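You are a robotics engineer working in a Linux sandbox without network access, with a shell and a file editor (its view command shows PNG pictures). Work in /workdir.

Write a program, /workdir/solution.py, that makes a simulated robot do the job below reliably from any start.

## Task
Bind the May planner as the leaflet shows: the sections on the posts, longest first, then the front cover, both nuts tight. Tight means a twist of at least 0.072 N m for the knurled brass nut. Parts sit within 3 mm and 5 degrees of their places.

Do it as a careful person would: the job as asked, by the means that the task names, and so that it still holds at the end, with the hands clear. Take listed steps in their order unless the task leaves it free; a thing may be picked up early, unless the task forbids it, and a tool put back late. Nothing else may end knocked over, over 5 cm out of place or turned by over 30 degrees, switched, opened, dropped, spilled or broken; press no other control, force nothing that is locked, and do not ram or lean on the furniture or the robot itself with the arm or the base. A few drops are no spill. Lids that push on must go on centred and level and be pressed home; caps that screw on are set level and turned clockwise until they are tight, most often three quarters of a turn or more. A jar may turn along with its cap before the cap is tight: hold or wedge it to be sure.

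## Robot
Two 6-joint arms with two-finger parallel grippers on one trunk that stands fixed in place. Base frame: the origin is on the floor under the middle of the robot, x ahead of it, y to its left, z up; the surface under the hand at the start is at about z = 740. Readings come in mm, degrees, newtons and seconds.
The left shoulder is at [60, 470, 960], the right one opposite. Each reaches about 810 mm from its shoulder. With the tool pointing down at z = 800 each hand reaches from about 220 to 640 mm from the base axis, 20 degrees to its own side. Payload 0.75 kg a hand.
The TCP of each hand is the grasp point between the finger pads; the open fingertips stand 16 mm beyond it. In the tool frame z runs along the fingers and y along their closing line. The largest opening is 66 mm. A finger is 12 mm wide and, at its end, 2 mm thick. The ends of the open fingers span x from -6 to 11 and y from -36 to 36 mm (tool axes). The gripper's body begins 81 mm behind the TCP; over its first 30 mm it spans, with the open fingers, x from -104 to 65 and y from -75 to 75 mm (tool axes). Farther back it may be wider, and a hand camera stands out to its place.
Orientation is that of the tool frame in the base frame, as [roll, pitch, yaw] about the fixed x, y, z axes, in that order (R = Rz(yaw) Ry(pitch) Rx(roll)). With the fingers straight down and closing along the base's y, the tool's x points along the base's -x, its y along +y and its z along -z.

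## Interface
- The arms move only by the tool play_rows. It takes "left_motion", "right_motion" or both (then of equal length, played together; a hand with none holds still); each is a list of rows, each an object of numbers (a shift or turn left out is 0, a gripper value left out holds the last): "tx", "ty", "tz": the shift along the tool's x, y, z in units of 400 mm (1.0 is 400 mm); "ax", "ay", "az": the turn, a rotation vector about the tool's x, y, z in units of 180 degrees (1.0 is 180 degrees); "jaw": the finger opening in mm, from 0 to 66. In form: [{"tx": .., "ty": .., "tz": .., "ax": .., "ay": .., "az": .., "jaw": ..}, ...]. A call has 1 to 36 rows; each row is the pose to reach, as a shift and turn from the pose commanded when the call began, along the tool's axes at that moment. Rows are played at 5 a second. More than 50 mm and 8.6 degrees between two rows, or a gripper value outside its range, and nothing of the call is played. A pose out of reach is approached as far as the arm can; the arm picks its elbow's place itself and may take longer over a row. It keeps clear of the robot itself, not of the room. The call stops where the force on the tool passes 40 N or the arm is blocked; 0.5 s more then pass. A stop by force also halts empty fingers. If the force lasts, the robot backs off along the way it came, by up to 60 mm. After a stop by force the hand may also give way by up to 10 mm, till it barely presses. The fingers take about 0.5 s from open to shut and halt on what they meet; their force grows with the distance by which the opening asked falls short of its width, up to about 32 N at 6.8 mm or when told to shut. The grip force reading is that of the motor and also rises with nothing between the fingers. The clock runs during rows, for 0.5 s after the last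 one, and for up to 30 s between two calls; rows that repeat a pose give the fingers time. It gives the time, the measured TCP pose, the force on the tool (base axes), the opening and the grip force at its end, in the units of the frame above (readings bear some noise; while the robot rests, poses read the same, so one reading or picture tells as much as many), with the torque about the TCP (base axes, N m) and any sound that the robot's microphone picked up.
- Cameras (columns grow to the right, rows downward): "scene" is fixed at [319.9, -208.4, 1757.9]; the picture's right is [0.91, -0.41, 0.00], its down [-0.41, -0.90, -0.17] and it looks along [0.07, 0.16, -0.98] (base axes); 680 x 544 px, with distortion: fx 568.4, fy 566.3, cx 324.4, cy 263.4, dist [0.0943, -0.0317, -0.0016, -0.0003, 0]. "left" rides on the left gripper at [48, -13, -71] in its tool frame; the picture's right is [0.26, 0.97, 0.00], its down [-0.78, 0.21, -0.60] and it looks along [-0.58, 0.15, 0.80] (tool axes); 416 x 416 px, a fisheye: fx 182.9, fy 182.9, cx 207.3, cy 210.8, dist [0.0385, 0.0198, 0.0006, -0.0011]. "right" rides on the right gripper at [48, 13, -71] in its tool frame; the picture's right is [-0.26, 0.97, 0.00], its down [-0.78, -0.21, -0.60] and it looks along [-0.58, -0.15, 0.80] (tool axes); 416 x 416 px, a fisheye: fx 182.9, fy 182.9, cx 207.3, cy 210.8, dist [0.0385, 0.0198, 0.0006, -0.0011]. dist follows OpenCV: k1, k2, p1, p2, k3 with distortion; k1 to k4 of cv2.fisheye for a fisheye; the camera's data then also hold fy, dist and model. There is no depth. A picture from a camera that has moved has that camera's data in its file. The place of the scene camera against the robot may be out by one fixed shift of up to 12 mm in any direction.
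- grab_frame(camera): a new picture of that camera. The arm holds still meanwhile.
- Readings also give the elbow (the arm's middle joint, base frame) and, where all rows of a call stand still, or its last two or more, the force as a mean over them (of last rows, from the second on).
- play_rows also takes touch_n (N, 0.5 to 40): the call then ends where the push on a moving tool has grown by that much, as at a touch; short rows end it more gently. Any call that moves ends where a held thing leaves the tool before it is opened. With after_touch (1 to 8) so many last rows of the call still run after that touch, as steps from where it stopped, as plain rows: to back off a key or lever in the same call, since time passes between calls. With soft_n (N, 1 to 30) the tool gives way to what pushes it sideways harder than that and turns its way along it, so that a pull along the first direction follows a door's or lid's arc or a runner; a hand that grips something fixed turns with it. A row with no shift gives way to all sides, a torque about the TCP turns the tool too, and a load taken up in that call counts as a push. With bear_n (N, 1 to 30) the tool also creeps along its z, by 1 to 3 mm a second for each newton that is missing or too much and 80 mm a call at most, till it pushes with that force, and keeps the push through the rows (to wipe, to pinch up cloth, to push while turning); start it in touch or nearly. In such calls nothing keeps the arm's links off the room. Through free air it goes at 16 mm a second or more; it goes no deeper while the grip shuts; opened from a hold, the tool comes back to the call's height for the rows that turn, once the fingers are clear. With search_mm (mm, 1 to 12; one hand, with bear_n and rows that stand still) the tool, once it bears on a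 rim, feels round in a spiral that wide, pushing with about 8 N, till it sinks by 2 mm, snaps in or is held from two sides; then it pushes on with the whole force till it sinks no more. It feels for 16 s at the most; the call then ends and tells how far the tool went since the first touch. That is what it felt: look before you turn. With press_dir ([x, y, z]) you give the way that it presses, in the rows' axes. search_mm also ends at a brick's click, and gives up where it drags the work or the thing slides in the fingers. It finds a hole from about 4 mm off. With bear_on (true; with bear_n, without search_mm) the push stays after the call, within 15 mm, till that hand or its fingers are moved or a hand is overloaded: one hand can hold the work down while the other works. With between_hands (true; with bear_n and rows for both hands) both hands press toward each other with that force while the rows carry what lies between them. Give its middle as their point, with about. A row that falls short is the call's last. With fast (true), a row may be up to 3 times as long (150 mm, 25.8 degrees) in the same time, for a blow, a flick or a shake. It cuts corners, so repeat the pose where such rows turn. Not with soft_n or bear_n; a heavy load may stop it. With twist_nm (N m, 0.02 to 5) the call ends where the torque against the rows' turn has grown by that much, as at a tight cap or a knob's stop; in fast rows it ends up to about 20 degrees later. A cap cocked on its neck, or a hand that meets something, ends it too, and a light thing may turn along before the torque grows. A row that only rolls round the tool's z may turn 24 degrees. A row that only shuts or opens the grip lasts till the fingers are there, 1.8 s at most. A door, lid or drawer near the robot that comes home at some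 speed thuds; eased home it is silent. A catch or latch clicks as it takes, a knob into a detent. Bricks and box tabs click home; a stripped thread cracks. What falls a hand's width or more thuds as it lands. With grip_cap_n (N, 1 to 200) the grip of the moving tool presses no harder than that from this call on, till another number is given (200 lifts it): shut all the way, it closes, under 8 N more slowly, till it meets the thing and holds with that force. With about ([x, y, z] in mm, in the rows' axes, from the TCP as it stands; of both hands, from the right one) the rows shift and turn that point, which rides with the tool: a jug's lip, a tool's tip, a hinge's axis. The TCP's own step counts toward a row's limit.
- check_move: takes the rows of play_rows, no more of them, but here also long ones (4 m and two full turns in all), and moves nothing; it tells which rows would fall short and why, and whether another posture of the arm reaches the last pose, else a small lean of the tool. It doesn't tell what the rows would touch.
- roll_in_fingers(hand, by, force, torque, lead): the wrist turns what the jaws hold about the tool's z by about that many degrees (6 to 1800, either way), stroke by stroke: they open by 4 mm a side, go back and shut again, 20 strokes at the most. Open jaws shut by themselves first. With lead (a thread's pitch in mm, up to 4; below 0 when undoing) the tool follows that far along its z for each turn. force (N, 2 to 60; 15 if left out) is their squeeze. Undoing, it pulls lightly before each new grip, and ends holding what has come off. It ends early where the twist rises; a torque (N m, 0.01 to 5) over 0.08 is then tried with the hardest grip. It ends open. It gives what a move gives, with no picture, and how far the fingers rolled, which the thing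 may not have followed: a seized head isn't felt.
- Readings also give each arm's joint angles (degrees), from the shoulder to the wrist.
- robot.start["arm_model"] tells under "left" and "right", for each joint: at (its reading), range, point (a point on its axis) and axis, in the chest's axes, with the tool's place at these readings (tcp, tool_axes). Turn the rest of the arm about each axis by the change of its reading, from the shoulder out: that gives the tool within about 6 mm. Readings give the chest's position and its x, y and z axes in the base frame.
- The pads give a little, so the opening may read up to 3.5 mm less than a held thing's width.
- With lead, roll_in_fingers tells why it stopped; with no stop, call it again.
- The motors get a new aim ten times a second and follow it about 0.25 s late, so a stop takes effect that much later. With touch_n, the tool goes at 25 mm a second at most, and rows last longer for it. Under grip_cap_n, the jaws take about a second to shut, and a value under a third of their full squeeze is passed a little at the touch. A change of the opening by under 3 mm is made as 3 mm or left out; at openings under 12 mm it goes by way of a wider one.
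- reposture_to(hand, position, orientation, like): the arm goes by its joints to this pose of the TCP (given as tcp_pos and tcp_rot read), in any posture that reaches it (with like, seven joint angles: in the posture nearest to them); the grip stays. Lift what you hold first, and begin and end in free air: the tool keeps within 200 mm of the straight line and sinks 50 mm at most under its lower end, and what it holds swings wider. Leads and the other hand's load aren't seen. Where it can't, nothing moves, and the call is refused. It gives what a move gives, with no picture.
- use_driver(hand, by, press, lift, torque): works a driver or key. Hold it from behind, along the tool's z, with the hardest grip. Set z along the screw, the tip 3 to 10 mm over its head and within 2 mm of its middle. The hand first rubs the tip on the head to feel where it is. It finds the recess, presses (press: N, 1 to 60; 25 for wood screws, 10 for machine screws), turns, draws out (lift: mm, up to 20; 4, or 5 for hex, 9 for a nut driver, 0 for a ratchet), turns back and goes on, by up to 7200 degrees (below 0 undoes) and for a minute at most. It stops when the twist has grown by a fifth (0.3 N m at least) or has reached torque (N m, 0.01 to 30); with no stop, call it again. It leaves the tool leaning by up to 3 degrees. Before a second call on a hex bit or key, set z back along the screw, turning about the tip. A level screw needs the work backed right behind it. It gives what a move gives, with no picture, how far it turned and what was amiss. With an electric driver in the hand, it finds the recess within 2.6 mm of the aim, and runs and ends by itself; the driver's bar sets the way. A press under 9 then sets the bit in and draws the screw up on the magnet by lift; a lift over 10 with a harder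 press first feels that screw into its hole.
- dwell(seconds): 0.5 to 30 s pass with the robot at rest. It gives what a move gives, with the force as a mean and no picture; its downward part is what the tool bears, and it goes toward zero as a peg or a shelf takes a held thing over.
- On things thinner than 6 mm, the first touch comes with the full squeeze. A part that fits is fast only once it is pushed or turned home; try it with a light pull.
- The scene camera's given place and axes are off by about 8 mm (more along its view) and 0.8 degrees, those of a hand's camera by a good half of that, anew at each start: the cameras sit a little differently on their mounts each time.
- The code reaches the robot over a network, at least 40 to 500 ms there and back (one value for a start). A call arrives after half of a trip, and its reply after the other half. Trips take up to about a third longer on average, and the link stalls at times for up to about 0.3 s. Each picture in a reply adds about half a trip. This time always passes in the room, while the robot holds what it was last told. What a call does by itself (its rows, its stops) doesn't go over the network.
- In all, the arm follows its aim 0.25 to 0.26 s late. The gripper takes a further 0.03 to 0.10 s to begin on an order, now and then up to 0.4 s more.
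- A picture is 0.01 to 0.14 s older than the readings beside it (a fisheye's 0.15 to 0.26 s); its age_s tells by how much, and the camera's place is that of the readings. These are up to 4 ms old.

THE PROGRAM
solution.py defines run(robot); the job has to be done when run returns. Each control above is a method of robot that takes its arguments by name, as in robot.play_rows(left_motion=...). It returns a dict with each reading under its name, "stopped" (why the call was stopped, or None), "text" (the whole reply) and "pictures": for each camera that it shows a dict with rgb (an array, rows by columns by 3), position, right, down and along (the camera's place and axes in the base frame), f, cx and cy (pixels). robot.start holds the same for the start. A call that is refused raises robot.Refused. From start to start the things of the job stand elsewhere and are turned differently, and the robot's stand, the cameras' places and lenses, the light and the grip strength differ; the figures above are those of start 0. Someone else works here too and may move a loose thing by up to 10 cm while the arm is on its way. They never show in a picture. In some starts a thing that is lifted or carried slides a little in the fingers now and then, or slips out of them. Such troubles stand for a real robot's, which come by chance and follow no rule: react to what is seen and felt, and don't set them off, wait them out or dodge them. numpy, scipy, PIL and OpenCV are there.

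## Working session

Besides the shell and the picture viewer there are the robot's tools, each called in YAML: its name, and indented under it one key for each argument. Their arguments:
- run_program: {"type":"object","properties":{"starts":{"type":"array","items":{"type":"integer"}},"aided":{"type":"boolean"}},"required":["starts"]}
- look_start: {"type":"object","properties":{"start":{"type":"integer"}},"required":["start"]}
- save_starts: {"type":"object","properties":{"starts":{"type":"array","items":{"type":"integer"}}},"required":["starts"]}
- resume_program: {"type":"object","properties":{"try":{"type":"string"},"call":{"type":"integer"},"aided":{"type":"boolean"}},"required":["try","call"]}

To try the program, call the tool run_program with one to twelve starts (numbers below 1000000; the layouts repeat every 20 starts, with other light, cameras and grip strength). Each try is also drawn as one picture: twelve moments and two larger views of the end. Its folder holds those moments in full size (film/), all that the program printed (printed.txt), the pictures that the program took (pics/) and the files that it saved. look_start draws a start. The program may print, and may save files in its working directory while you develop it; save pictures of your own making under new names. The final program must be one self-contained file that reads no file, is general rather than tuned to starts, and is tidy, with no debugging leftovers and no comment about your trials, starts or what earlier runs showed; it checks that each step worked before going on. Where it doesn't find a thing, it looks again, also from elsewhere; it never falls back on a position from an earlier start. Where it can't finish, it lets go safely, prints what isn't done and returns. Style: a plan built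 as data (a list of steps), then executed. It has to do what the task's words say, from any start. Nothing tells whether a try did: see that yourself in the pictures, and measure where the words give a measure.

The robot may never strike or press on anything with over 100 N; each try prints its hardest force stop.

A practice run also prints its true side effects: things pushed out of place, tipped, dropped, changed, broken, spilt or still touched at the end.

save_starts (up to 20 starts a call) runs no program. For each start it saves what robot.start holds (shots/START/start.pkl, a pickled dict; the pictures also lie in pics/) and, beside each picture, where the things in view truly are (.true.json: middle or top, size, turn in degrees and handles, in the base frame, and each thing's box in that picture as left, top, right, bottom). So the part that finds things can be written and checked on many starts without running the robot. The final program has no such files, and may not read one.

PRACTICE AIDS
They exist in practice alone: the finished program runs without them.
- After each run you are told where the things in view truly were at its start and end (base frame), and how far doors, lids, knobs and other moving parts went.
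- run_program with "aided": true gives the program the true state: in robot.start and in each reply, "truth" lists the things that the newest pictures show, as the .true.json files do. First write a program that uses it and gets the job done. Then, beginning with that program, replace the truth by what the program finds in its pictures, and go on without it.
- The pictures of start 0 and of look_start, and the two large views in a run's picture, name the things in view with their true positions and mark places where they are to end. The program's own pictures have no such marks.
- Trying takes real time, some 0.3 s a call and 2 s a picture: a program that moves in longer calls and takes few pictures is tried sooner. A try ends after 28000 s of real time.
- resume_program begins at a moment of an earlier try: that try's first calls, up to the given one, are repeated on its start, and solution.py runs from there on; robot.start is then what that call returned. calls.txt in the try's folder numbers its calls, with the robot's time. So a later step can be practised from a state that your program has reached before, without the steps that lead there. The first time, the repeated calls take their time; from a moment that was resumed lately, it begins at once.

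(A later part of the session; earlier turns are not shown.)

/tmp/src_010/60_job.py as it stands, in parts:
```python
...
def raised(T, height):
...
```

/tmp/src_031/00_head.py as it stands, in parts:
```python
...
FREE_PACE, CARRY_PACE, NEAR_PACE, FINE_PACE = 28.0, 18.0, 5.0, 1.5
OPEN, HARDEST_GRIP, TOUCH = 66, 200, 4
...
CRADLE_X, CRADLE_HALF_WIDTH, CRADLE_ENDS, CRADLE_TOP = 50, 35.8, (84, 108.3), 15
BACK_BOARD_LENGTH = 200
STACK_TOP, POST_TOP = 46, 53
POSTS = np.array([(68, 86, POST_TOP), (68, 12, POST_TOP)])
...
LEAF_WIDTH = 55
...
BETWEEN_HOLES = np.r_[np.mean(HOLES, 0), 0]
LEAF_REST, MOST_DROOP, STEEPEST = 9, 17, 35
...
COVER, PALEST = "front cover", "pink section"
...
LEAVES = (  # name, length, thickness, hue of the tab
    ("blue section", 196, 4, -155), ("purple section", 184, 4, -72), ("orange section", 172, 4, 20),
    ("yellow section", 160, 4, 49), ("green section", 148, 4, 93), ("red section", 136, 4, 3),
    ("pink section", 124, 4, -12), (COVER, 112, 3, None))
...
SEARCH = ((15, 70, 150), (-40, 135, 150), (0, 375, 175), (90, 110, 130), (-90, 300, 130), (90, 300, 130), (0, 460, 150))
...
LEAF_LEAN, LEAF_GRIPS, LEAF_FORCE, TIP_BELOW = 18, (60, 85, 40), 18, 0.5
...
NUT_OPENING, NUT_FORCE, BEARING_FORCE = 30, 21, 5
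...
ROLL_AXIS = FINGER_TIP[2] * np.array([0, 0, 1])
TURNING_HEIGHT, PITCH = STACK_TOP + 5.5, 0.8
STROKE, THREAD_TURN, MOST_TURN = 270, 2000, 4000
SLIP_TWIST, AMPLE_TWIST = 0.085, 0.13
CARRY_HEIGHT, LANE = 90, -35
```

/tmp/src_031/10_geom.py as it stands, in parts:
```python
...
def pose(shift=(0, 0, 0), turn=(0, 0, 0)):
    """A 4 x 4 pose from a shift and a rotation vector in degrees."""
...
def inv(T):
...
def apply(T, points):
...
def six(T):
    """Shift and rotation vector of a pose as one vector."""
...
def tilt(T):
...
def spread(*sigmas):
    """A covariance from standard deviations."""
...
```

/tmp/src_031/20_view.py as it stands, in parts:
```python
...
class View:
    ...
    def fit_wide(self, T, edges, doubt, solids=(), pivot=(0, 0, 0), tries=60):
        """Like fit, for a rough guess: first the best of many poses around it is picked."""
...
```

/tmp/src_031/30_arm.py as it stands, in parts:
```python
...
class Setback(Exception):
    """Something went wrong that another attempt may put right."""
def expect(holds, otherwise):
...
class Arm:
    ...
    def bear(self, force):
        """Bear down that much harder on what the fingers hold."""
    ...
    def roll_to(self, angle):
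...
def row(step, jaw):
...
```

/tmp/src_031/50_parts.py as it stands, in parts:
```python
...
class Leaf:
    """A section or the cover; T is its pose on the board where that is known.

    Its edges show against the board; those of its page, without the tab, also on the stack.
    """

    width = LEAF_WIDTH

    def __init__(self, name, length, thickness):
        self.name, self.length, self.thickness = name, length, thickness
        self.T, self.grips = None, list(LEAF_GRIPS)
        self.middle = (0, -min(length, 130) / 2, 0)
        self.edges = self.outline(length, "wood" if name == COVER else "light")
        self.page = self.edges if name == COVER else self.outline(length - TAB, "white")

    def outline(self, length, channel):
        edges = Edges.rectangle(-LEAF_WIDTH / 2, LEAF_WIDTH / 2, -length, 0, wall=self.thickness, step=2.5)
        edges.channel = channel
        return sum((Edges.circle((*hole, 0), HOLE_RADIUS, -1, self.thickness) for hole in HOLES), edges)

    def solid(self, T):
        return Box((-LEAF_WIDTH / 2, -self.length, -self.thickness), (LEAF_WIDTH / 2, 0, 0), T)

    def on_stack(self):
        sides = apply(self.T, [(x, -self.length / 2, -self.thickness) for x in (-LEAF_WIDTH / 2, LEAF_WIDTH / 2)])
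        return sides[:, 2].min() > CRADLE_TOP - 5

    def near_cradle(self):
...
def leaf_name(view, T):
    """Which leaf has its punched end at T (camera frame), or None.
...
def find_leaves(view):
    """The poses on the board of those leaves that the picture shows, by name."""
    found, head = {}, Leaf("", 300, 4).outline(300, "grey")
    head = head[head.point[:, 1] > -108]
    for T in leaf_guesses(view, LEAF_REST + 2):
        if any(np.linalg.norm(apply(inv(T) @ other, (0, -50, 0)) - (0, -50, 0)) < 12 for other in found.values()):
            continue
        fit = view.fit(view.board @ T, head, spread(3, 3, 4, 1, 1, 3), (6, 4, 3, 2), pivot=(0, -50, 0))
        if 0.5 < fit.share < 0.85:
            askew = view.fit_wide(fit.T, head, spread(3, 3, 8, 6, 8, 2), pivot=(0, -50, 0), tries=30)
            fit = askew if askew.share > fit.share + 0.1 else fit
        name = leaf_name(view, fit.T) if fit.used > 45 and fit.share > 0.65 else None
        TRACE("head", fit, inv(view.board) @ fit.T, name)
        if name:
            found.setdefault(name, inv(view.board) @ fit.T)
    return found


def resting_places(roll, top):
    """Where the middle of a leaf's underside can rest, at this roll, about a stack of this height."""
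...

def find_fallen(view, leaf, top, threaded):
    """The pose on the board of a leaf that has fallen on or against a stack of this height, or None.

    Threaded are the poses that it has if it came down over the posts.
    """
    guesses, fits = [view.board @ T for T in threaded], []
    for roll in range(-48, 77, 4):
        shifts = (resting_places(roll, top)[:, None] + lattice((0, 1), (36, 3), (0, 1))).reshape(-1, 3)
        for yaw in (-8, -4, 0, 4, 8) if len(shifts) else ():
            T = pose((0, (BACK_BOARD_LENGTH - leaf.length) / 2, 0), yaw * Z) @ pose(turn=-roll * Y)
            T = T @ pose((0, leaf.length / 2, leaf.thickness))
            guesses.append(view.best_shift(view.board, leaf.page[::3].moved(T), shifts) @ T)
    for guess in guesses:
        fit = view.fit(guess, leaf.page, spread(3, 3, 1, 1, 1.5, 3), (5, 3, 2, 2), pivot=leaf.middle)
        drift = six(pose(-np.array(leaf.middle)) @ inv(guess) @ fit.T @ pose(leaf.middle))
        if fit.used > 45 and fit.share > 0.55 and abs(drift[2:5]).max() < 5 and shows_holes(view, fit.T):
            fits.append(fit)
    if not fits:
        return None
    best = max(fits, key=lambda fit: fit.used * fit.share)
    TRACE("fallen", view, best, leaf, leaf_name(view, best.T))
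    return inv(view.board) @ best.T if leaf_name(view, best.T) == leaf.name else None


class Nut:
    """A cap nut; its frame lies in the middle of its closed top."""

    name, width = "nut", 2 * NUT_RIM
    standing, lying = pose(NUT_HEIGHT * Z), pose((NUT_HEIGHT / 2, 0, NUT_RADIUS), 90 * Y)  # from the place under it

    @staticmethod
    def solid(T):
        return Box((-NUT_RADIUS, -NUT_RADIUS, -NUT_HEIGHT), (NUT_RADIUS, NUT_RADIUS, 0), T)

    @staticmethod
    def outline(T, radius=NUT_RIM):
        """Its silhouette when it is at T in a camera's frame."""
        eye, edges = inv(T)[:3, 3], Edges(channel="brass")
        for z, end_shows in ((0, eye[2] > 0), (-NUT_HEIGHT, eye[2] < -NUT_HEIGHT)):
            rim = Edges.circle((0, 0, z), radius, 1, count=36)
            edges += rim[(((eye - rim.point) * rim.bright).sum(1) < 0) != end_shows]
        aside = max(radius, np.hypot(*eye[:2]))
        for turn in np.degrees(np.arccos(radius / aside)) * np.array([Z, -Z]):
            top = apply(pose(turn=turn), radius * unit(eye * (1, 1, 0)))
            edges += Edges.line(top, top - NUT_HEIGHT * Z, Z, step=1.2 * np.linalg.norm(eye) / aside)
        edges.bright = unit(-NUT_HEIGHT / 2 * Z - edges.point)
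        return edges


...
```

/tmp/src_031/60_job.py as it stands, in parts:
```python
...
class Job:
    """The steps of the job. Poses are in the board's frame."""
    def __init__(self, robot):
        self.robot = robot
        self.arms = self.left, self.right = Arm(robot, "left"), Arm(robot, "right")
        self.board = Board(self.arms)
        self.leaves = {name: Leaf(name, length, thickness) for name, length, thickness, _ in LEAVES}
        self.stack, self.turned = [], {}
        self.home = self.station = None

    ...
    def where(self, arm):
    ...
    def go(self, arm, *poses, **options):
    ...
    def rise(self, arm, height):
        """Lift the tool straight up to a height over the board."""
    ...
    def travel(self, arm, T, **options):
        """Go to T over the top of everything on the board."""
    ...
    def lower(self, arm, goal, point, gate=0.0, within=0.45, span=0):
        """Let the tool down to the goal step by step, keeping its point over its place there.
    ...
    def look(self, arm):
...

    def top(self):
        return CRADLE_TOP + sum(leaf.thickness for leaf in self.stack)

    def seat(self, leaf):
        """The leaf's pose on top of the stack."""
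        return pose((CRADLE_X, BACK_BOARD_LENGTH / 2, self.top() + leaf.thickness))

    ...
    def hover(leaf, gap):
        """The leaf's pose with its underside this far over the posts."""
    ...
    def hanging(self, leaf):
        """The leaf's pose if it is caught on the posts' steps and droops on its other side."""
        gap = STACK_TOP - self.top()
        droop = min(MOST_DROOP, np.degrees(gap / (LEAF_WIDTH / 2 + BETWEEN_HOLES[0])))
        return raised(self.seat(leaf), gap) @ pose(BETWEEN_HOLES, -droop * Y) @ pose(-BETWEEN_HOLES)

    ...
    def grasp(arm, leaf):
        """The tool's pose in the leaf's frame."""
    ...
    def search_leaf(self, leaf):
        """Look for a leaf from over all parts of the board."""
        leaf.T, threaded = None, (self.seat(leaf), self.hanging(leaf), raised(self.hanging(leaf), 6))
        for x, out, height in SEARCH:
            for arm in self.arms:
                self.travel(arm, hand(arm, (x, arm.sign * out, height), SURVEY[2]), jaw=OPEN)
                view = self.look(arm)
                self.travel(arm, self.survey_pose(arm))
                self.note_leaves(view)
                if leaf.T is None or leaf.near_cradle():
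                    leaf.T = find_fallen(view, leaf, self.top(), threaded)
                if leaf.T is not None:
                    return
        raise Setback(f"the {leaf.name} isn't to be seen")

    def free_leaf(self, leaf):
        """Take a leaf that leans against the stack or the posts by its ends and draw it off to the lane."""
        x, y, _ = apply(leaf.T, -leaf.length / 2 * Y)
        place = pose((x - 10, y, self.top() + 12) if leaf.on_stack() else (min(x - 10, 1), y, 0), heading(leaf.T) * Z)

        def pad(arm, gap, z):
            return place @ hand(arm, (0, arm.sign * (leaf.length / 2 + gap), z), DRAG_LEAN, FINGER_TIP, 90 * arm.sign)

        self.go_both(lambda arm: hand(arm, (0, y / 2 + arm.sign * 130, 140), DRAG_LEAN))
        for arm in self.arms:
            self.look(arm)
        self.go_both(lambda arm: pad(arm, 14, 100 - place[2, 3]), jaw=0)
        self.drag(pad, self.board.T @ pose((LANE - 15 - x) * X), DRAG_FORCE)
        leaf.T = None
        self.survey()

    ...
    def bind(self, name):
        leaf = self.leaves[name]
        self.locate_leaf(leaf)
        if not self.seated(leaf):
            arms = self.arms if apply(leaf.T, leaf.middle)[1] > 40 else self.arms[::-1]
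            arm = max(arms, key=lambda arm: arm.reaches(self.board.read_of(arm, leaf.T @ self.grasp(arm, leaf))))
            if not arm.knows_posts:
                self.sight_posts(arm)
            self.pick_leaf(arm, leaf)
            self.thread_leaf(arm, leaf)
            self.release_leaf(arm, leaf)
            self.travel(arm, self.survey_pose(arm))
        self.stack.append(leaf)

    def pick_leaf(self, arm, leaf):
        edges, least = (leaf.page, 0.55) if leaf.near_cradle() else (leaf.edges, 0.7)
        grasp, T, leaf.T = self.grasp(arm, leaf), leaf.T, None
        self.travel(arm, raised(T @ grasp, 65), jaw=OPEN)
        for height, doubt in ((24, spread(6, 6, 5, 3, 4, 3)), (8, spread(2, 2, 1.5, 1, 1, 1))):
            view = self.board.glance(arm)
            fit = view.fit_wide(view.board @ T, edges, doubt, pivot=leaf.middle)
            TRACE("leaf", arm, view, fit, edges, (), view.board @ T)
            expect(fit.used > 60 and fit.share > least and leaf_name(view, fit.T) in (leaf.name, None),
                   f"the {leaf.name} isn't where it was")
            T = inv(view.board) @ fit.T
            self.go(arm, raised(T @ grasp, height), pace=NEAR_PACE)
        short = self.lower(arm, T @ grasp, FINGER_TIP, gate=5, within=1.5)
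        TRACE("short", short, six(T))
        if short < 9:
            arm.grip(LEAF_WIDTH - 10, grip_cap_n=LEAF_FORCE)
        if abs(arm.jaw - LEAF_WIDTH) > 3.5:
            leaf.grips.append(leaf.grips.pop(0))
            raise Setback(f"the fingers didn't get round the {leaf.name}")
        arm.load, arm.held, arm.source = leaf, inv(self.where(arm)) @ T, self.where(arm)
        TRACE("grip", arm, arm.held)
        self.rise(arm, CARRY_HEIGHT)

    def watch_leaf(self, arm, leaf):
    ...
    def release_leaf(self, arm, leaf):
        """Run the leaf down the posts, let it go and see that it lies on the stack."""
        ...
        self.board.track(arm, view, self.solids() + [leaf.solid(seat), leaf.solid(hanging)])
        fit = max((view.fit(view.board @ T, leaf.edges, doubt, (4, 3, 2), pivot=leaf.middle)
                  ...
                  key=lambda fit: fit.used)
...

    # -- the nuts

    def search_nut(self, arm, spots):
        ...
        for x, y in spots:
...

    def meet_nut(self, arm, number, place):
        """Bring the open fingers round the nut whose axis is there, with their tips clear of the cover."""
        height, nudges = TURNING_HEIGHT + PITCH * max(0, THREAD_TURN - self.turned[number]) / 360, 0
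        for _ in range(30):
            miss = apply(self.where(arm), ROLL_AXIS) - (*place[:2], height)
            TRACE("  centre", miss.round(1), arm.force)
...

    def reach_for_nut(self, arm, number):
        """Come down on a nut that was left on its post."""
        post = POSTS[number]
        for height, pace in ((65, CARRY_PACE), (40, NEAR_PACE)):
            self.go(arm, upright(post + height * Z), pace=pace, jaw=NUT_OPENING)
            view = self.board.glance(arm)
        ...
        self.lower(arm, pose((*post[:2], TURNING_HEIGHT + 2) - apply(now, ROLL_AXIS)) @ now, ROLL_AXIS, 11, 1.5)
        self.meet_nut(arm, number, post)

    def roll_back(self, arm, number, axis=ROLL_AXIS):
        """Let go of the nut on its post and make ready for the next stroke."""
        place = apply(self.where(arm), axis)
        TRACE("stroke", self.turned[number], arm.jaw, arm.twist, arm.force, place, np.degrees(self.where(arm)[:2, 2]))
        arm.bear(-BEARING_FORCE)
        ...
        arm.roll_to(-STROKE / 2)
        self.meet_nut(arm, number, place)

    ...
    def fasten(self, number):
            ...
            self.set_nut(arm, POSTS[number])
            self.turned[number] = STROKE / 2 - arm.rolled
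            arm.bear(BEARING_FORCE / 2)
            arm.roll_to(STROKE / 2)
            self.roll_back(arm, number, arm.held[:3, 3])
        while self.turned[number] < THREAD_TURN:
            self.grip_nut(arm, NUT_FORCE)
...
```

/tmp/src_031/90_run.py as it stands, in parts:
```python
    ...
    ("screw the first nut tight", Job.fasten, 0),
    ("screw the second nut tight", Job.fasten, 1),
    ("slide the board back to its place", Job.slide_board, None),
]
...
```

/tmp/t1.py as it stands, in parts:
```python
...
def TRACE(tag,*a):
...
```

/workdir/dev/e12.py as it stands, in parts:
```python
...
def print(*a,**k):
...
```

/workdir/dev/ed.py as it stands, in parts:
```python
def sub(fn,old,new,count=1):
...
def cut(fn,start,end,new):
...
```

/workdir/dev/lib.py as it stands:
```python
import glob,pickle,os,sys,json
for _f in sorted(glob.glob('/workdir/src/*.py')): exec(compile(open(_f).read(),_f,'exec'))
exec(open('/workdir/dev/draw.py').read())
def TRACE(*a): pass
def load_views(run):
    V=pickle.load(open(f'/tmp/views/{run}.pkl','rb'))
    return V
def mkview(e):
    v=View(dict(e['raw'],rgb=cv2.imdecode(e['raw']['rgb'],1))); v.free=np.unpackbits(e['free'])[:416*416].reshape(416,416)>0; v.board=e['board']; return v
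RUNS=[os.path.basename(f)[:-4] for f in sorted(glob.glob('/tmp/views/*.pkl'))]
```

```bash
cd /workdir && python - <<'E'
import sys,re; sys.path.insert(0,'dev')
from ed import *
# --- Leaf knows its own seat
sub('50_parts.py','''    Its edges show against the board; those of its page, without the tab, also on the stack.
    """

    width = LEAF_WIDTH

    def __init__(self, name, length, thickness):
        self.name, self.length, self.thickness = name, length, thickness
        self.T, self.grips = None, list(LEAF_GRIPS)
''','''    Its edges show against the board; those of its page, without the tab, also on the stack.
    Its floor is the height of the stack that it goes on.
    """

    width = LEAF_WIDTH

    def __init__(self, name, length, thickness, floor):
        self.name, self.length, self.thickness, self.floor = name, length, thickness, floor
        self.T, self.grips = None, list(LEAF_GRIPS)
        self.seat = self.hover(floor - POST_TOP)
''')
sub('50_parts.py','''    def on_stack(self):''','''    def hover(self, gap):
        """Its pose with the underside this far over the posts."""
        return pose((CRADLE_X, BACK_BOARD_LENGTH / 2, POST_TOP + gap + self.thickness))

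    def hanging(self):
        """Its pose if it is caught on the posts' steps and droops on its other side."""
        gap = STACK_TOP - self.floor
        droop = min(MOST_DROOP, np.degrees(gap / (LEAF_WIDTH / 2 + BETWEEN_HOLES[0])))
        return raised(self.seat, gap) @ pose(BETWEEN_HOLES, -droop * Y) @ pose(-BETWEEN_HOLES)

    def seated(self, within=5):
        miss = apply(self.T, self.middle) - apply(self.seat, self.middle)
        return abs(miss).max() < within and tilt(self.T) < (2.8 if self.name == COVER else 4.5)

    def on_stack(self):''')
sub('50_parts.py','Leaf("", 300, 4).outline','Leaf("", 300, 4, 0).outline')
cut('50_parts.py','def find_fallen','    for roll in range(-48','''def find_fallen(view, leaf):
    """The pose on the board of a leaf that has fallen on or against the stack or over the posts, or None."""
    guesses, fits = [view.board @ T for T in (leaf.seat, leaf.hanging(), raised(leaf.hanging(), 6))], []
''')
sub('50_parts.py','resting_places(roll, top)[:, None]','resting_places(roll, leaf.floor)[:, None]')
cut('50_parts.py','    if not fits:\n        return None\n    best','\n\nclass Nut','''    while fits:
        best = max(fits, key=lambda fit: fit.used * fit.share)
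        TRACE("fallen", view, best, leaf, leaf_name(view, best.T))
        if leaf_name(view, best.T) == leaf.name:
            return inv(view.board) @ best.T
        fits = [fit for fit in fits if abs(apply(inv(best.T) @ fit.T, leaf.middle)[0]) > LEAF_WIDTH / 2]
    return None
''')
f='60_job.py'
sub(f,'''        self.leaves = {name: Leaf(name, length, thickness) for name, length, thickness, _ in LEAVES}
''','''        self.leaves, floor = {}, CRADLE_TOP
        for name, length, thickness, _ in LEAVES:
            self.leaves[name] = Leaf(name, length, thickness, floor)
            floor += thickness
''')
cut(f,'    def top(self):','    @staticmethod\n    def grasp','')
s=open('src/'+f).read()
s=re.sub(r'self\.hover\(leaf, ',r'leaf.hover(',s).replace('self.seated(leaf)','leaf.seated()').replace('self.seat(leaf)','leaf.seat').replace('self.hanging(leaf)','leaf.hanging()').replace('self.top()','leaf.floor')
open('src/'+f,'w').write(s)
cut(f,'        leaf.T, threaded = None','        for x, out, height in SEARCH','        leaf.T = None\n')
sub(f,'''                    leaf.T = find_fallen(view, leaf, leaf.floor, threaded)
''','''                    fallen = find_fallen(view, leaf)
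                    if fallen is not None or leaf.T is None or leaf.on_stack():
                        leaf.T = fallen
''')
sub(f,'''            self.pick_leaf(arm, leaf)
            self.thread_leaf''','''            self.grip_leaf(arm, leaf)
            self.rise(arm, CARRY_HEIGHT)
            self.thread_leaf''')
sub(f,'def pick_leaf','def grip_leaf')
sub(f,'''        TRACE("grip", arm, arm.held)
        self.rise(arm, CARRY_HEIGHT)
''','''        TRACE("grip", arm, arm.held)
''')
sub(f,'''    # -- the nuts
''','''    def seat_planner(self):
        """See that the planner sits in its shallow cradle; if it has ridden up, ease it back by its cover."""
        arm, cover = self.left, self.leaves[COVER]
        for _ in range(3):
            self.travel(arm, raised(cover.seat @ self.grasp(arm, cover), 50), jaw=OPEN)
            view = self.look(arm)
            fit = view.fit_wide(view.board @ cover.seat, cover.edges, spread(5, 5, 1.5, 2, 2, 2), pivot=cover.middle)
            TRACE("seated", arm, view, fit, cover.edges, (), view.board @ cover.seat)
            expect(fit.used > 60 and fit.share > 0.5, "the planner isn't to be seen in its cradle")
            cover.T = inv(view.board) @ fit.T
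            if cover.seated(within=3):
                return
            self.grip_leaf(arm, cover)
            arm.load = None
            self.go(arm, raised(self.where(arm), 5), raised(cover.seat, 6) @ inv(arm.held), pace=FINE_PACE)
            self.lower(arm, cover.seat @ inv(arm.held), apply(arm.held, cover.middle), gate=4, span=100)
            self.release_leaf(arm, cover)
        raise Setback("the planner won't sit in its cradle")

    # -- the nuts
''')
# --- nuts
sub(f,'''    def meet_nut(self, arm, number, place):
        """Bring the open fingers round the nut whose axis is there, with their tips clear of the cover."""''','''    def meet_nut(self, arm, number):
        """Centre the open fingers round the nut on its post, with their tips clear of the cover."""''')
sub(f,'(*place[:2], height)','(*POSTS[number, :2], height)')
sub(f,'''        post = POSTS[number]
        for height, pace''','''        post = POSTS[number]
        self.seat_planner()
        for height, pace''')
sub(f,'self.meet_nut(arm, number, post)','self.meet_nut(arm, number)')
sub(f,'def roll_back(self, arm, number, axis=ROLL_AXIS):','def roll_back(self, arm, number):')
sub(f,'''        place = apply(self.where(arm), axis)
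        TRACE("stroke", self.turned[number], arm.jaw, arm.twist, arm.force, place, np''','''        TRACE("stroke", self.turned[number], arm.jaw, arm.twist, arm.force, apply(self.where(arm), ROLL_AXIS), np''')
sub(f,'self.meet_nut(arm, number, place)','self.meet_nut(arm, number)')
sub(f,'''            self.turned[number] = STROKE / 2 - arm.rolled
            arm.bear(BEARING_FORCE / 2)
            arm.roll_to(STROKE / 2)
            self.roll_back(arm, number, arm.held[:3, 3])
''','''            self.turned[number] = 0
            self.roll_back(arm, number)
''')
sub('00_head.py','STROKE, THREAD_TURN, MOST_TURN = 270,','STROKE, THREAD_TURN, MOST_TURN = 260,')
sub('90_run.py','''    ("screw the second nut tight", Job.fasten, 1),
''','''    ("keep the planner in its cradle", Job.seat_planner),
    ("screw the second nut tight", Job.fasten, 1),
    ("leave the planner in its cradle", Job.seat_planner),
''')
E
sed -n '/def search_leaf/,/def free_leaf/p;/def release_leaf/,/def seat_planner/p' src/60_job.py; ls runs/031_start10{2,3,4,6} | grep -E "snap|:" | tr '\n' ' '; grep -h "step" runs/031_start104/dbg.txt | tail -4
```

```text
    def search_leaf(self, leaf):
        """Look for a leaf from over all parts of the board."""
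        leaf.T = None
        for x, out, height in SEARCH:
            for arm in self.arms:
                self.travel(arm, hand(arm, (x, arm.sign * out, height), SURVEY[2]), jaw=OPEN)
                view = self.look(arm)
                self.travel(arm, self.survey_pose(arm))
                self.note_leaves(view)
                if leaf.T is None or leaf.near_cradle():
                    fallen = find_fallen(view, leaf)
                    if fallen is not None or leaf.T is None or leaf.on_stack():
                        leaf.T = fallen
                if leaf.T is not None:
                    return
        raise Setback(f"the {leaf.name} isn't to be seen")

    def free_leaf(self, leaf):
    def release_leaf(self, arm, leaf):
        """Run the leaf down the posts, let it go and see that it lies on the stack."""
        seat, held, point = leaf.seat, arm.held, apply(arm.held, BETWEEN_HOLES)
        fingers = max(0, 1.5 - apply(inv(held), FINGER_TIP)[2] - leaf.thickness)
        for size in WIGGLES:
            if self.lower(arm, raised(seat, fingers + 0.5) @ inv(held), point) < 3:
                break
            arm.nudge(apply(arm.read, point), np.zeros(3), 0, size)
        else:
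            raise Setback(f"the {leaf.name} jams on the posts")
        arm.grip(OPEN)
        arm.load = None
        self.go(arm, leaf.hover(9) @ inv(held), pace=NEAR_PACE)
        view, hanging = self.board.glance(arm), leaf.hanging()
        self.board.track(arm, view, self.solids() + [leaf.solid(seat), leaf.solid(hanging)])
        fit = max((view.fit(view.board @ T, leaf.edges, doubt, (4, 3, 2), pivot=leaf.middle)
                   for T, doubt in ((seat, spread(1, 1, 1.5, 1, 1, 1)), (hanging, spread(1, 1, 3, 2, 4, 1)))),
                  key=lambda fit: fit.used)
        TRACE("seated", arm, view, fit, leaf.edges, (), view.board @ seat)
        leaf.T = inv(view.board) @ fit.T
        expect(fit.share > 0.5 and leaf.seated(), f"the {leaf.name} doesn't lie on the stack")

    def seat_planner(self):
runs/031_start102: snap_0.pkl snap_112.pkl snap_13.pkl snap_169.pkl snap_212.pkl snap_250.pkl snap_291.pkl snap_335.pkl snap_374.pkl snap_4.pkl snap_424.pkl snap_445.pkl snap_59.pkl snap_650.pkl snap_846.pkl snap_871.pkl runs/031_start103: snap_0.pkl snap_103.pkl snap_13.pkl snap_153.pkl snap_197.pkl snap_235.pkl snap_276.pkl snap_318.pkl snap_4.pkl snap_52.pkl snap_684.pkl runs/031_start104: snap_0.pkl snap_13.pkl snap_137.pkl snap_182.pkl snap_222.pkl snap_262.pkl snap_30.pkl snap_306.pkl snap_357.pkl snap_4.pkl snap_408.pkl snap_429.pkl snap_576.pkl snap_868.pkl snap_88.pkl snap_888.pkl runs/031_start106: snap_0.pkl snap_13.pkl snap_142.pkl snap_192.pkl snap_233.pkl snap_273.pkl snap_313.pkl snap_32.pkl snap_349.pkl snap_389.pkl snap_4.pkl snap_409.pkl snap_639.pkl snap_795.pkl snap_816.pkl snap_87.pkl [408/80] step bring the posts within upright reach
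[429/82] step screw the first nut tight
[576/89] step screw the second nut tight
[868/96] step slide the board back to its place
```

```bash
cd /workdir && python - <<'E'
import sys,re; sys.path.insert(0,'dev')
from ed import *
sub('50_parts.py','''        return sides[:, 2].min() > CRADLE_TOP - 5
''','''        return sides[:, 2].min() > CRADLE_TOP - 5 and sides[:, 0].mean() > CRADLE_X - 0.75 * LEAF_WIDTH
''')
E
python dev/build.py && python dev/smoke.py 50 | tail -3; cat > /tmp/t1.py <<'E'
exec(open('/workdir/dev/lib.py').read())
leaf=Leaf("pink section",124,4,39)
for e in load_views('031x_start103'):
    if e['n']>=65 and e['n']<=68:
        v=mkview(e); T=find_fallen(v,leaf); leaf.T=find_leaves(v).get(leaf.name); print(e['n'],T is not None and six(T),leaf.on_stack(),leaf.near_cradle())
E
python /tmp/t1.py; python dev/build.py 031_start104 868
```

```text
smoke ok
65 False False True
66 False False True
67 False False True
68 False False True
```

resume_program:
  try: "runs/031_start104"
  call: 868

```text
start 104: the program ran to its end; ended at 1822 s after 120 calls; force stops 0; side effects: none; picture: runs/032_start104/film.png
truly, at the start (base frame, mm): blue planner section middle [398.0, 230.0, 760.0], turned -90.0 degrees; purple planner section middle [313.0, -280.0, 760.0], turned -90.0 degrees; orange planner section middle [483.0, -280.0, 760.0], turned -90.0 degrees; yellow planner section middle [568.0, 230.0, 760.0], turned -90.0 degrees; green planner section middle [313.0, 230.0, 760.0], turned -90.0 degrees; red planner section middle [568.0, -280.0, 760.0], turned -90.0 degrees; pink planner section middle [398.0, -280.0, 760.0], turned -90.0 degrees; planner front cover middle [482.0, 230.0, 759.0], turned -90.0 degrees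; knurled brass nut middle [387.0, 75.0, 755.0], turned 42.0 degrees; knurled brass nut middle [398.0, -73.0, 755.0], turned 161.0 degrees; binding board middle [440.0, -25.0, 752.0], turned -90.0 degrees; planner back board middle [490.0, -25.0, 781.0], turned -90.0 degrees
truly, at the end (base frame, mm): blue planner section middle [486.0, -20.0, 766.0], turned -90.0 degrees; purple planner section middle [485.0, -14.0, 770.0], turned -90.0 degrees; orange planner section middle [486.0, -8.0, 774.0], turned -90.0 degrees; yellow planner section middle [485.0, -2.0, 778.0], turned -90.0 degrees; green planner section middle [485.0, 4.0, 782.0], turned -91.0 degrees; red planner section middle [485.0, 10.0, 786.0], turned -91.0 degrees; pink planner section middle [485.0, 16.0, 790.0], turned -91.0 degrees; planner front cover middle [485.0, 22.0, 793.0], turned -91.0 degrees; knurled brass nut middle [504.0, 63.0, 801.0], turned 31.0 degrees; knurled brass nut middle [504.0, -11.0, 801.0], turned -94.0 degrees; planner back board middle [486.0, -23.0, 781.0], turned -90.0 degrees; binding board middle [436.0, -23.0, 752.0], turned -90.0 degrees; ink pad block middle [560.0, 722.0, 752.0], turned -90.0 degrees
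The planner is bound.
```

```bash
cd /workdir && sed -E 's/ +/ /g; s/([0-9]\.[0-9]{2})[0-9]+/\1/g' runs/032_start104/dbg.txt | cut -c1-140 | grep -E "^\[" | grep -v slide | head -60; python dev/build.py 031_start103 318
```

```text
[868/96] step screw the second nut tight
[870/97] track left 154/204 0.27 at [ 46. 43. 103.] inn [-2. -7.2 0.7 0.7 0.6 0.3] sig [0.1 0.2 0.1]
[870/97] seated left 97/148 0.16 inn [ 1.6 -14.2 2.4 -0.2 2.8 1.9] sig [0.1 0.2 0.2 0.4 0.6 0.1]
[872/98] leaf left 96/150 0.13 inn [-0. 1.1 -0.5 -0.2 0.3 -0.2] sig [0.1 0.3 0.3 0.5 0.7 0.1]
[874/99] leaf left 96/146 0.12 inn [ 0.2 -2.7 -0.2 0. -1.5 0.1] sig [0.1 0.2 0.2 0.3 0.5 0.1]
[875/99] low [-1.3 1.3 4.5] yaw -0.11 push 0.0 lag 0.0
[876/99] low [-2.1 0.6 4. ] yaw -0.21 push -1.1 lag 0.0
[877/99] low [-0.6 -0.5 4.2] yaw -0.06 push -0.8 lag 0.1
[878/99] low [ 1.5 -1.1 3.9] yaw 0.10 push 0.6 lag 1.3
[879/99] low [ 0.8 -0.5 3.3] yaw -0.03 push -1.4 lag 0.4
[880/99] low [-0. 1. 1.8] yaw -0.16 push -0.6 lag 0.4
[881/99] low [-0.9 1.1 -1.4] yaw -0.19 push -0.3 lag 0.0
[881/99] short -1.43 [50.02 84.2 47.41 -0.34 1.59 1.9 ]
[882/99] grip 54.6 [ -0.9 -51. 9.5 117.3 -118. 18.4]
[883/99] low [-1.2 -4.2 5.3] yaw -0.11 push 0.0 lag 0.0
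[884/99] low [-1.5 -3.8 6.3] yaw -0.56 push 1.4 lag 2.3
[885/99] low [-1.2 -3.2 6.2] yaw 0.03 push 2.3 lag 4.1
[886/99] low [-1.6 -2.6 6.1] yaw -0.26 push 2.9 lag 5.4
[887/99] low [-1.2 -2.7 5.5] yaw -0.20 push 5.7 lag 5.9
[887/99] low [-1.1 -2.7 2.3] yaw -0.20 push 5.7 lag 0.0
[888/99] low [-1.3 -2.7 2.2] yaw -0.32 push 3.6 lag 2.1
[889/99] low [-1.3 -2.7 2.4] yaw -0.29 push 5.0 lag 4.0
[892/100] track left 69/112 0.11 at [50. 53. 76.] inn [-0.2 0. -1.2 -0.4 -0.1 -0.3] sig [0.1 0.8 0.1]
[892/100] seated left 74/146 0.16 inn [-0.3 1.9 0.3 -0. 0.2 -0.4] sig [0.1 0.4 0.2 0.3 1. 0.1]
[896/101] track left 141/203 0.23 at [ 48. 50. 108.] inn [-0. 0.3 -0.1 -0. 0. -0.1] sig [0.1 0.4 0.1]
[896/101] seated left 97/150 0.13 inn [-0.4 -6.6 1.7 1. 0.9 -0.4] sig [0.1 0.2 0.2 0.4 0.7 0.1]
[898/102] leaf left 98/150 0.19 inn [-0.1 -0.4 0.2 0. 0.1 0. ] sig [0.1 0.3 0.3 0.5 0.8 0.1]
[900/103] leaf left 96/146 0.17 inn [ 0.3 0.3 -0.5 -0.4 -0.1 0.1] sig [0.1 0.2 0.2 0.3 0.4 0.1]
[901/103] low [ 0.1 -0.1 9.1] yaw 0.12 push 0.0 lag 0.0
[902/103] low [0.2 0.4 4. ] yaw -0.18 push -0.1 lag 0.0
[903/103] low [0.1 0.7 1.2] yaw -0.11 push -1.5 lag 0.0
[904/103] low [-1.3 -0.4 -0.5] yaw 0.24 push -0.5 lag 0.0
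[904/103] short -0.47 [50.08 93.32 47.84 0.58 0.83 -0.29]
[905/103] grip 54.4 [ -0.1 -50.9 9.7 117.7 -117. 18.6]
[906/103] low [-1.1 -5.8 3.7] yaw -0.34 push 0.0 lag 0.0
[907/103] low [-1.2 -5. 4.2] yaw -0.52 push 1.8 lag 0.6
[908/103] low [-2.1 -1.6 4.9] yaw -0.40 push 1.5 lag 1.3
[909/103] low [-2.1 -1.7 4.4] yaw -0.29 push 3.7 lag 1.5
[910/103] low [-2.4 -1.9 4.2] yaw -0.30 push 2.6 lag 1.0
[911/103] low [-2.3 -1.9 3.8] yaw -0.10 push 3.8 lag 0.4
[912/103] low [-2. -2.2 3.4] yaw 0.01 push 4.6 lag 0.0
[913/103] low [-1.2 -1.1 2.6] yaw -0.26 push 2.6 lag 0.0
[914/103] low [-0.9 -0.1 2.5] yaw -0.09 push 4.4 lag 0.0
[915/103] low [-0.7 0. 2.6] yaw -0.07 push 3.5 lag 1.6
[916/103] low [-0. -0.2 2.4] yaw -0.11 push 7.0 lag 1.1
[917/103] low [ 0.5 -0.2 2.4] yaw -0.05 push 7.8 lag 2.4
[917/103] low [ 0.5 -0.3 0.1] yaw -0.05 push 7.8 lag 0.0
[920/104] track left 81/96 0.10 at [49. 57. 74.] inn [-0.1 1.5 -0. -0. 0. -0.1] sig [0.1 0.2 0.1]
[920/104] seated left 91/146 0.12 inn [ 0.1 1.4 1. 0. -1.5 -0.2] sig [0.1 0.2 0.2 0.2 0.5 0.1]
[924/105] track left 187/203 0.12 at [ 48. 51. 106.] inn [-0.1 1.8 -1.1 -0.4 -0.1 -0.3] sig [0.1 0.2 0.1]
[924/105] seated left 94/148 0.18 inn [ 0.2 0.8 1.7 0.6 -1.8 -0.3] sig [0.1 0.3 0.3 0.4 0.7 0.1]
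[926/106] track left 126/126 0.22 at [ 70. 11. 119.] inn [-0.5 -3.8 0.4 -0.1 0.3 -0.1] sig [0.2 0.2 0.2]
[928/107] track left 111/117 0.20 at [67. 13. 94.] inn [-0.8 -3.4 0.7 -0.2 0.4 -0.2] sig [0.2 0.2 0.2]
[928/107] bears 0.32
[929/107] low [-1.2 1.3 22.1] yaw 0.00 push -0.3 lag 0.0
[930/107] low [ 0.8 -0.6 16.6] yaw 0.20 push -0.3 lag 0.0
[931/107] low [ 0.4 -0.3 15.9] yaw 0.20 push -0.7 lag 2.8
[932/107] low [-0.3 0.3 13. ] yaw -0.10 push 0.9 lag 2.8
[933/107] low [-0.3 -0.1 11.5] yaw -0.10 push 0.7 lag 2.8
[934/107] low [-0.4 0.2 9.6] yaw -0.10 push 0.7 lag 1.8
```

resume_program:
  try: "runs/031_start103"
  call: 318

```text
start 103: the program ran to its end; ended at 1558 s after 455 calls; force stops 0; side effects: none; picture: runs/033_start103/film.png
truly, at the start (base frame, mm): blue planner section middle [448.0, 230.0, 760.0], turned -90.0 degrees; purple planner section middle [363.0, -280.0, 760.0], turned -90.0 degrees; orange planner section middle [533.0, -280.0, 760.0], turned -90.0 degrees; yellow planner section middle [618.0, 230.0, 760.0], turned -90.0 degrees; green planner section middle [363.0, 230.0, 760.0], turned -90.0 degrees; red planner section middle [618.0, -280.0, 760.0], turned -90.0 degrees; pink planner section middle [448.0, -280.0, 760.0], turned -90.0 degrees; planner front cover middle [532.0, 230.0, 759.0], turned -90.0 degrees; knurled brass nut middle [431.0, 42.0, 755.0], turned -111.0 degrees; knurled brass nut middle [444.0, -56.0, 755.0], turned -104.0 degrees; binding board middle [490.0, -25.0, 752.0], turned -90.0 degrees; planner back board middle [540.0, -25.0, 781.0], turned -90.0 degrees
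truly, at the end (base frame, mm): blue planner section middle [527.0, -22.0, 766.0], turned -91.0 degrees; purple planner section middle [527.0, -16.0, 770.0], turned -91.0 degrees; orange planner section middle [527.0, -10.0, 774.0], turned -91.0 degrees; yellow planner section middle [527.0, -4.0, 778.0], turned -91.0 degrees; green planner section middle [527.0, 2.0, 782.0], turned -91.0 degrees; red planner section middle [527.0, 9.0, 786.0], turned -91.0 degrees; pink planner section middle [527.0, 15.0, 790.0], turned -91.0 degrees; planner front cover middle [527.0, 21.0, 793.0], turned -91.0 degrees; knurled brass nut middle [546.0, 62.0, 801.0], turned -143.0 degrees; knurled brass nut middle [545.0, -12.0, 801.0], turned -152.0 degrees; planner back board middle [527.0, -24.0, 781.0], turned -91.0 degrees; binding board middle [477.0, -24.0, 752.0], turned -91.0 degrees; ink pad block middle [610.0, 722.0, 752.0], turned -90.0 degrees
Trying to put the pink section on the posts: stopped in row 18 (right hand): the held thing left the tool; the commanded pose is now the measured one
The planner is bound.
```

```bash
cd /workdir && cat > dev/nutstat.py <<'E'
import glob,re,sys,numpy as np
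np.set_printoptions(precision=1,suppress=True,linewidth=200)
for f in sorted(glob.glob(f'/workdir/runs/{sys.argv[1]}_*/dbg.txt')):
    txt=re.sub(r'\n(?!\[\d+/)',' ',open(f).read()); n=None; name=f.split('/')[-2][4:]
    for part in re.split(r'\] step ',txt)[1:]:
        L=part.split('\n')
        if L[0].startswith('screw'):
            n='second' in L[0]; c=[];o=''
            for l in L:
                m=re.findall(r'\[([^\]]*)\]',l)
                if '] stroke' in l: c.append(np.array(m[2].split(),float)); turned=float(l.split()[2])
                if '] set ' in l: o+=' set %.1f'%float(l.split()[2])
                if '] tight' in l:
                    tw=np.array(m[2].split(),float); j=np.array(m[3].split(','),float); o+=' tight@%d tw %.3f dj %.1f'%(turned+10+3.5*len(tw),tw[-4:].mean(),j[-1]-j.min())
                if 'SETBACK' in l: o+=' !'+l.split('SETBACK')[1][:30]
            if c: c=np.array(c)-(68,(86,12)[n],0); print(name,int(n),'x',' '.join('%.0f'%v for v in c[:,0]),'|y| %.1f'%abs(c[:,1]).max(),'z %.0f-%.0f'%(c[1:,2].min(),c[1:,2].max()) if len(c)>1 else '',o)
        if 'planner in' in L[0]:
            print('     seat',' ; '.join(re.sub(r' +',' ',re.sub(r'^\S+ |left | sig.*|at \[.*?\] ','',l)) for l in L if '] track' in l or '] seated' in l)[:230])
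E
python dev/nutstat.py 033; sed -n '/SETBACK/,/grip/p' runs/033_start103/dbg.txt | grep -vE "low|slide" | cut -c1-120
```

```text
start103 0 x 3 -1 -0 -0 -3 -1 -0 0 -2 |y| 0.6 z 49-57  set 2.1 tight@2160 tw 0.148 dj 0.0
     seat track 179/196 0.12 inn [-0.2 -0.1 0.5 -0.2 -0.1 -0.3] ; seated 97/147 0.12 inn [-0.6 1.3 0.6 -0.2 0.6 -0.5]
start103 1 x 3 0 1 0 0 0 -0 1 1 |y| 0.7 z 49-56  set 1.9 tight@2160 tw 0.135 dj 0.0
     seat track 181/197 0.11 inn [ 0.2 -0. 0.2 0. -0. 0. ] ; seated 94/148 0.11 inn [-0.5 1.5 0.4 -0.4 0.8 -0.5]
[330/62] SETBACK stopped in row 18 (right hand): the held thing left the tool; the commanded pose is now the measured on
[339/64] track left 142/157 0.11 at [  0. 371. 178.] inn [-4.4  0.6  4.8 -0.  -0.   0. ] sig [0.5 0.2 0.2]
[339/64] track right 122/145 0.18 at [   0. -376.  173.] inn [-3.3  0.3  4.2  0.   0.1  0. ] sig [0.5 0.3 0.2]
[339/64] board [404.1 -40.4 744.5   0.    0.   -0. ]
[341/65] track left 231/241 0.14 at [ 13.  75. 140.] inn [ 0.6 -0.6  0.  -0.1  0.1 -0.1] sig [0.2 0.1 0.1]
[344/66] leaf right 157/158 0.29 inn [-0.1 -0.4  1.8 -4.8  1.2  3.2] sig [0.1 0.1 0.1 0.3 0.6 0.1]
[346/67] leaf right 152/152 0.18 inn [-0.3  0.5 -1.5 -0.3 -0.7  0.3] sig [0.  0.1 0.1 0.2 0.3 0. ]
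[351/67] short -0.05491806293855106 [-53.93  50.06   5.81  -9.14   0.27   7.14]
[352/67] grip 54.4 [  -1.1  -68.3    9.7 -117.  -117.7  -18.3]
```

```bash
cd /workdir && sed -i 's/cover.seated(within=3)/cover.seated(within=3.5)/' src/60_job.py && cat > dev/score.py <<'E'
# prints the trouble lines of a batch
import glob,sys,re
for f in sorted(glob.glob(f'/workdir/runs/{sys.argv[1]}_*/printed.txt')):
    print(f.split('/')[-2],[re.sub(r'Trying to |stopped in row.*?\): |; the commanded.*','',l.strip())[:70] for l in open(f)][:6])
E
python dev/build.py && python dev/smoke.py 50 | tail -3; rm -rf /tmp/src_034; cp -r src /tmp/src_034
```

```text
smoke ok
```

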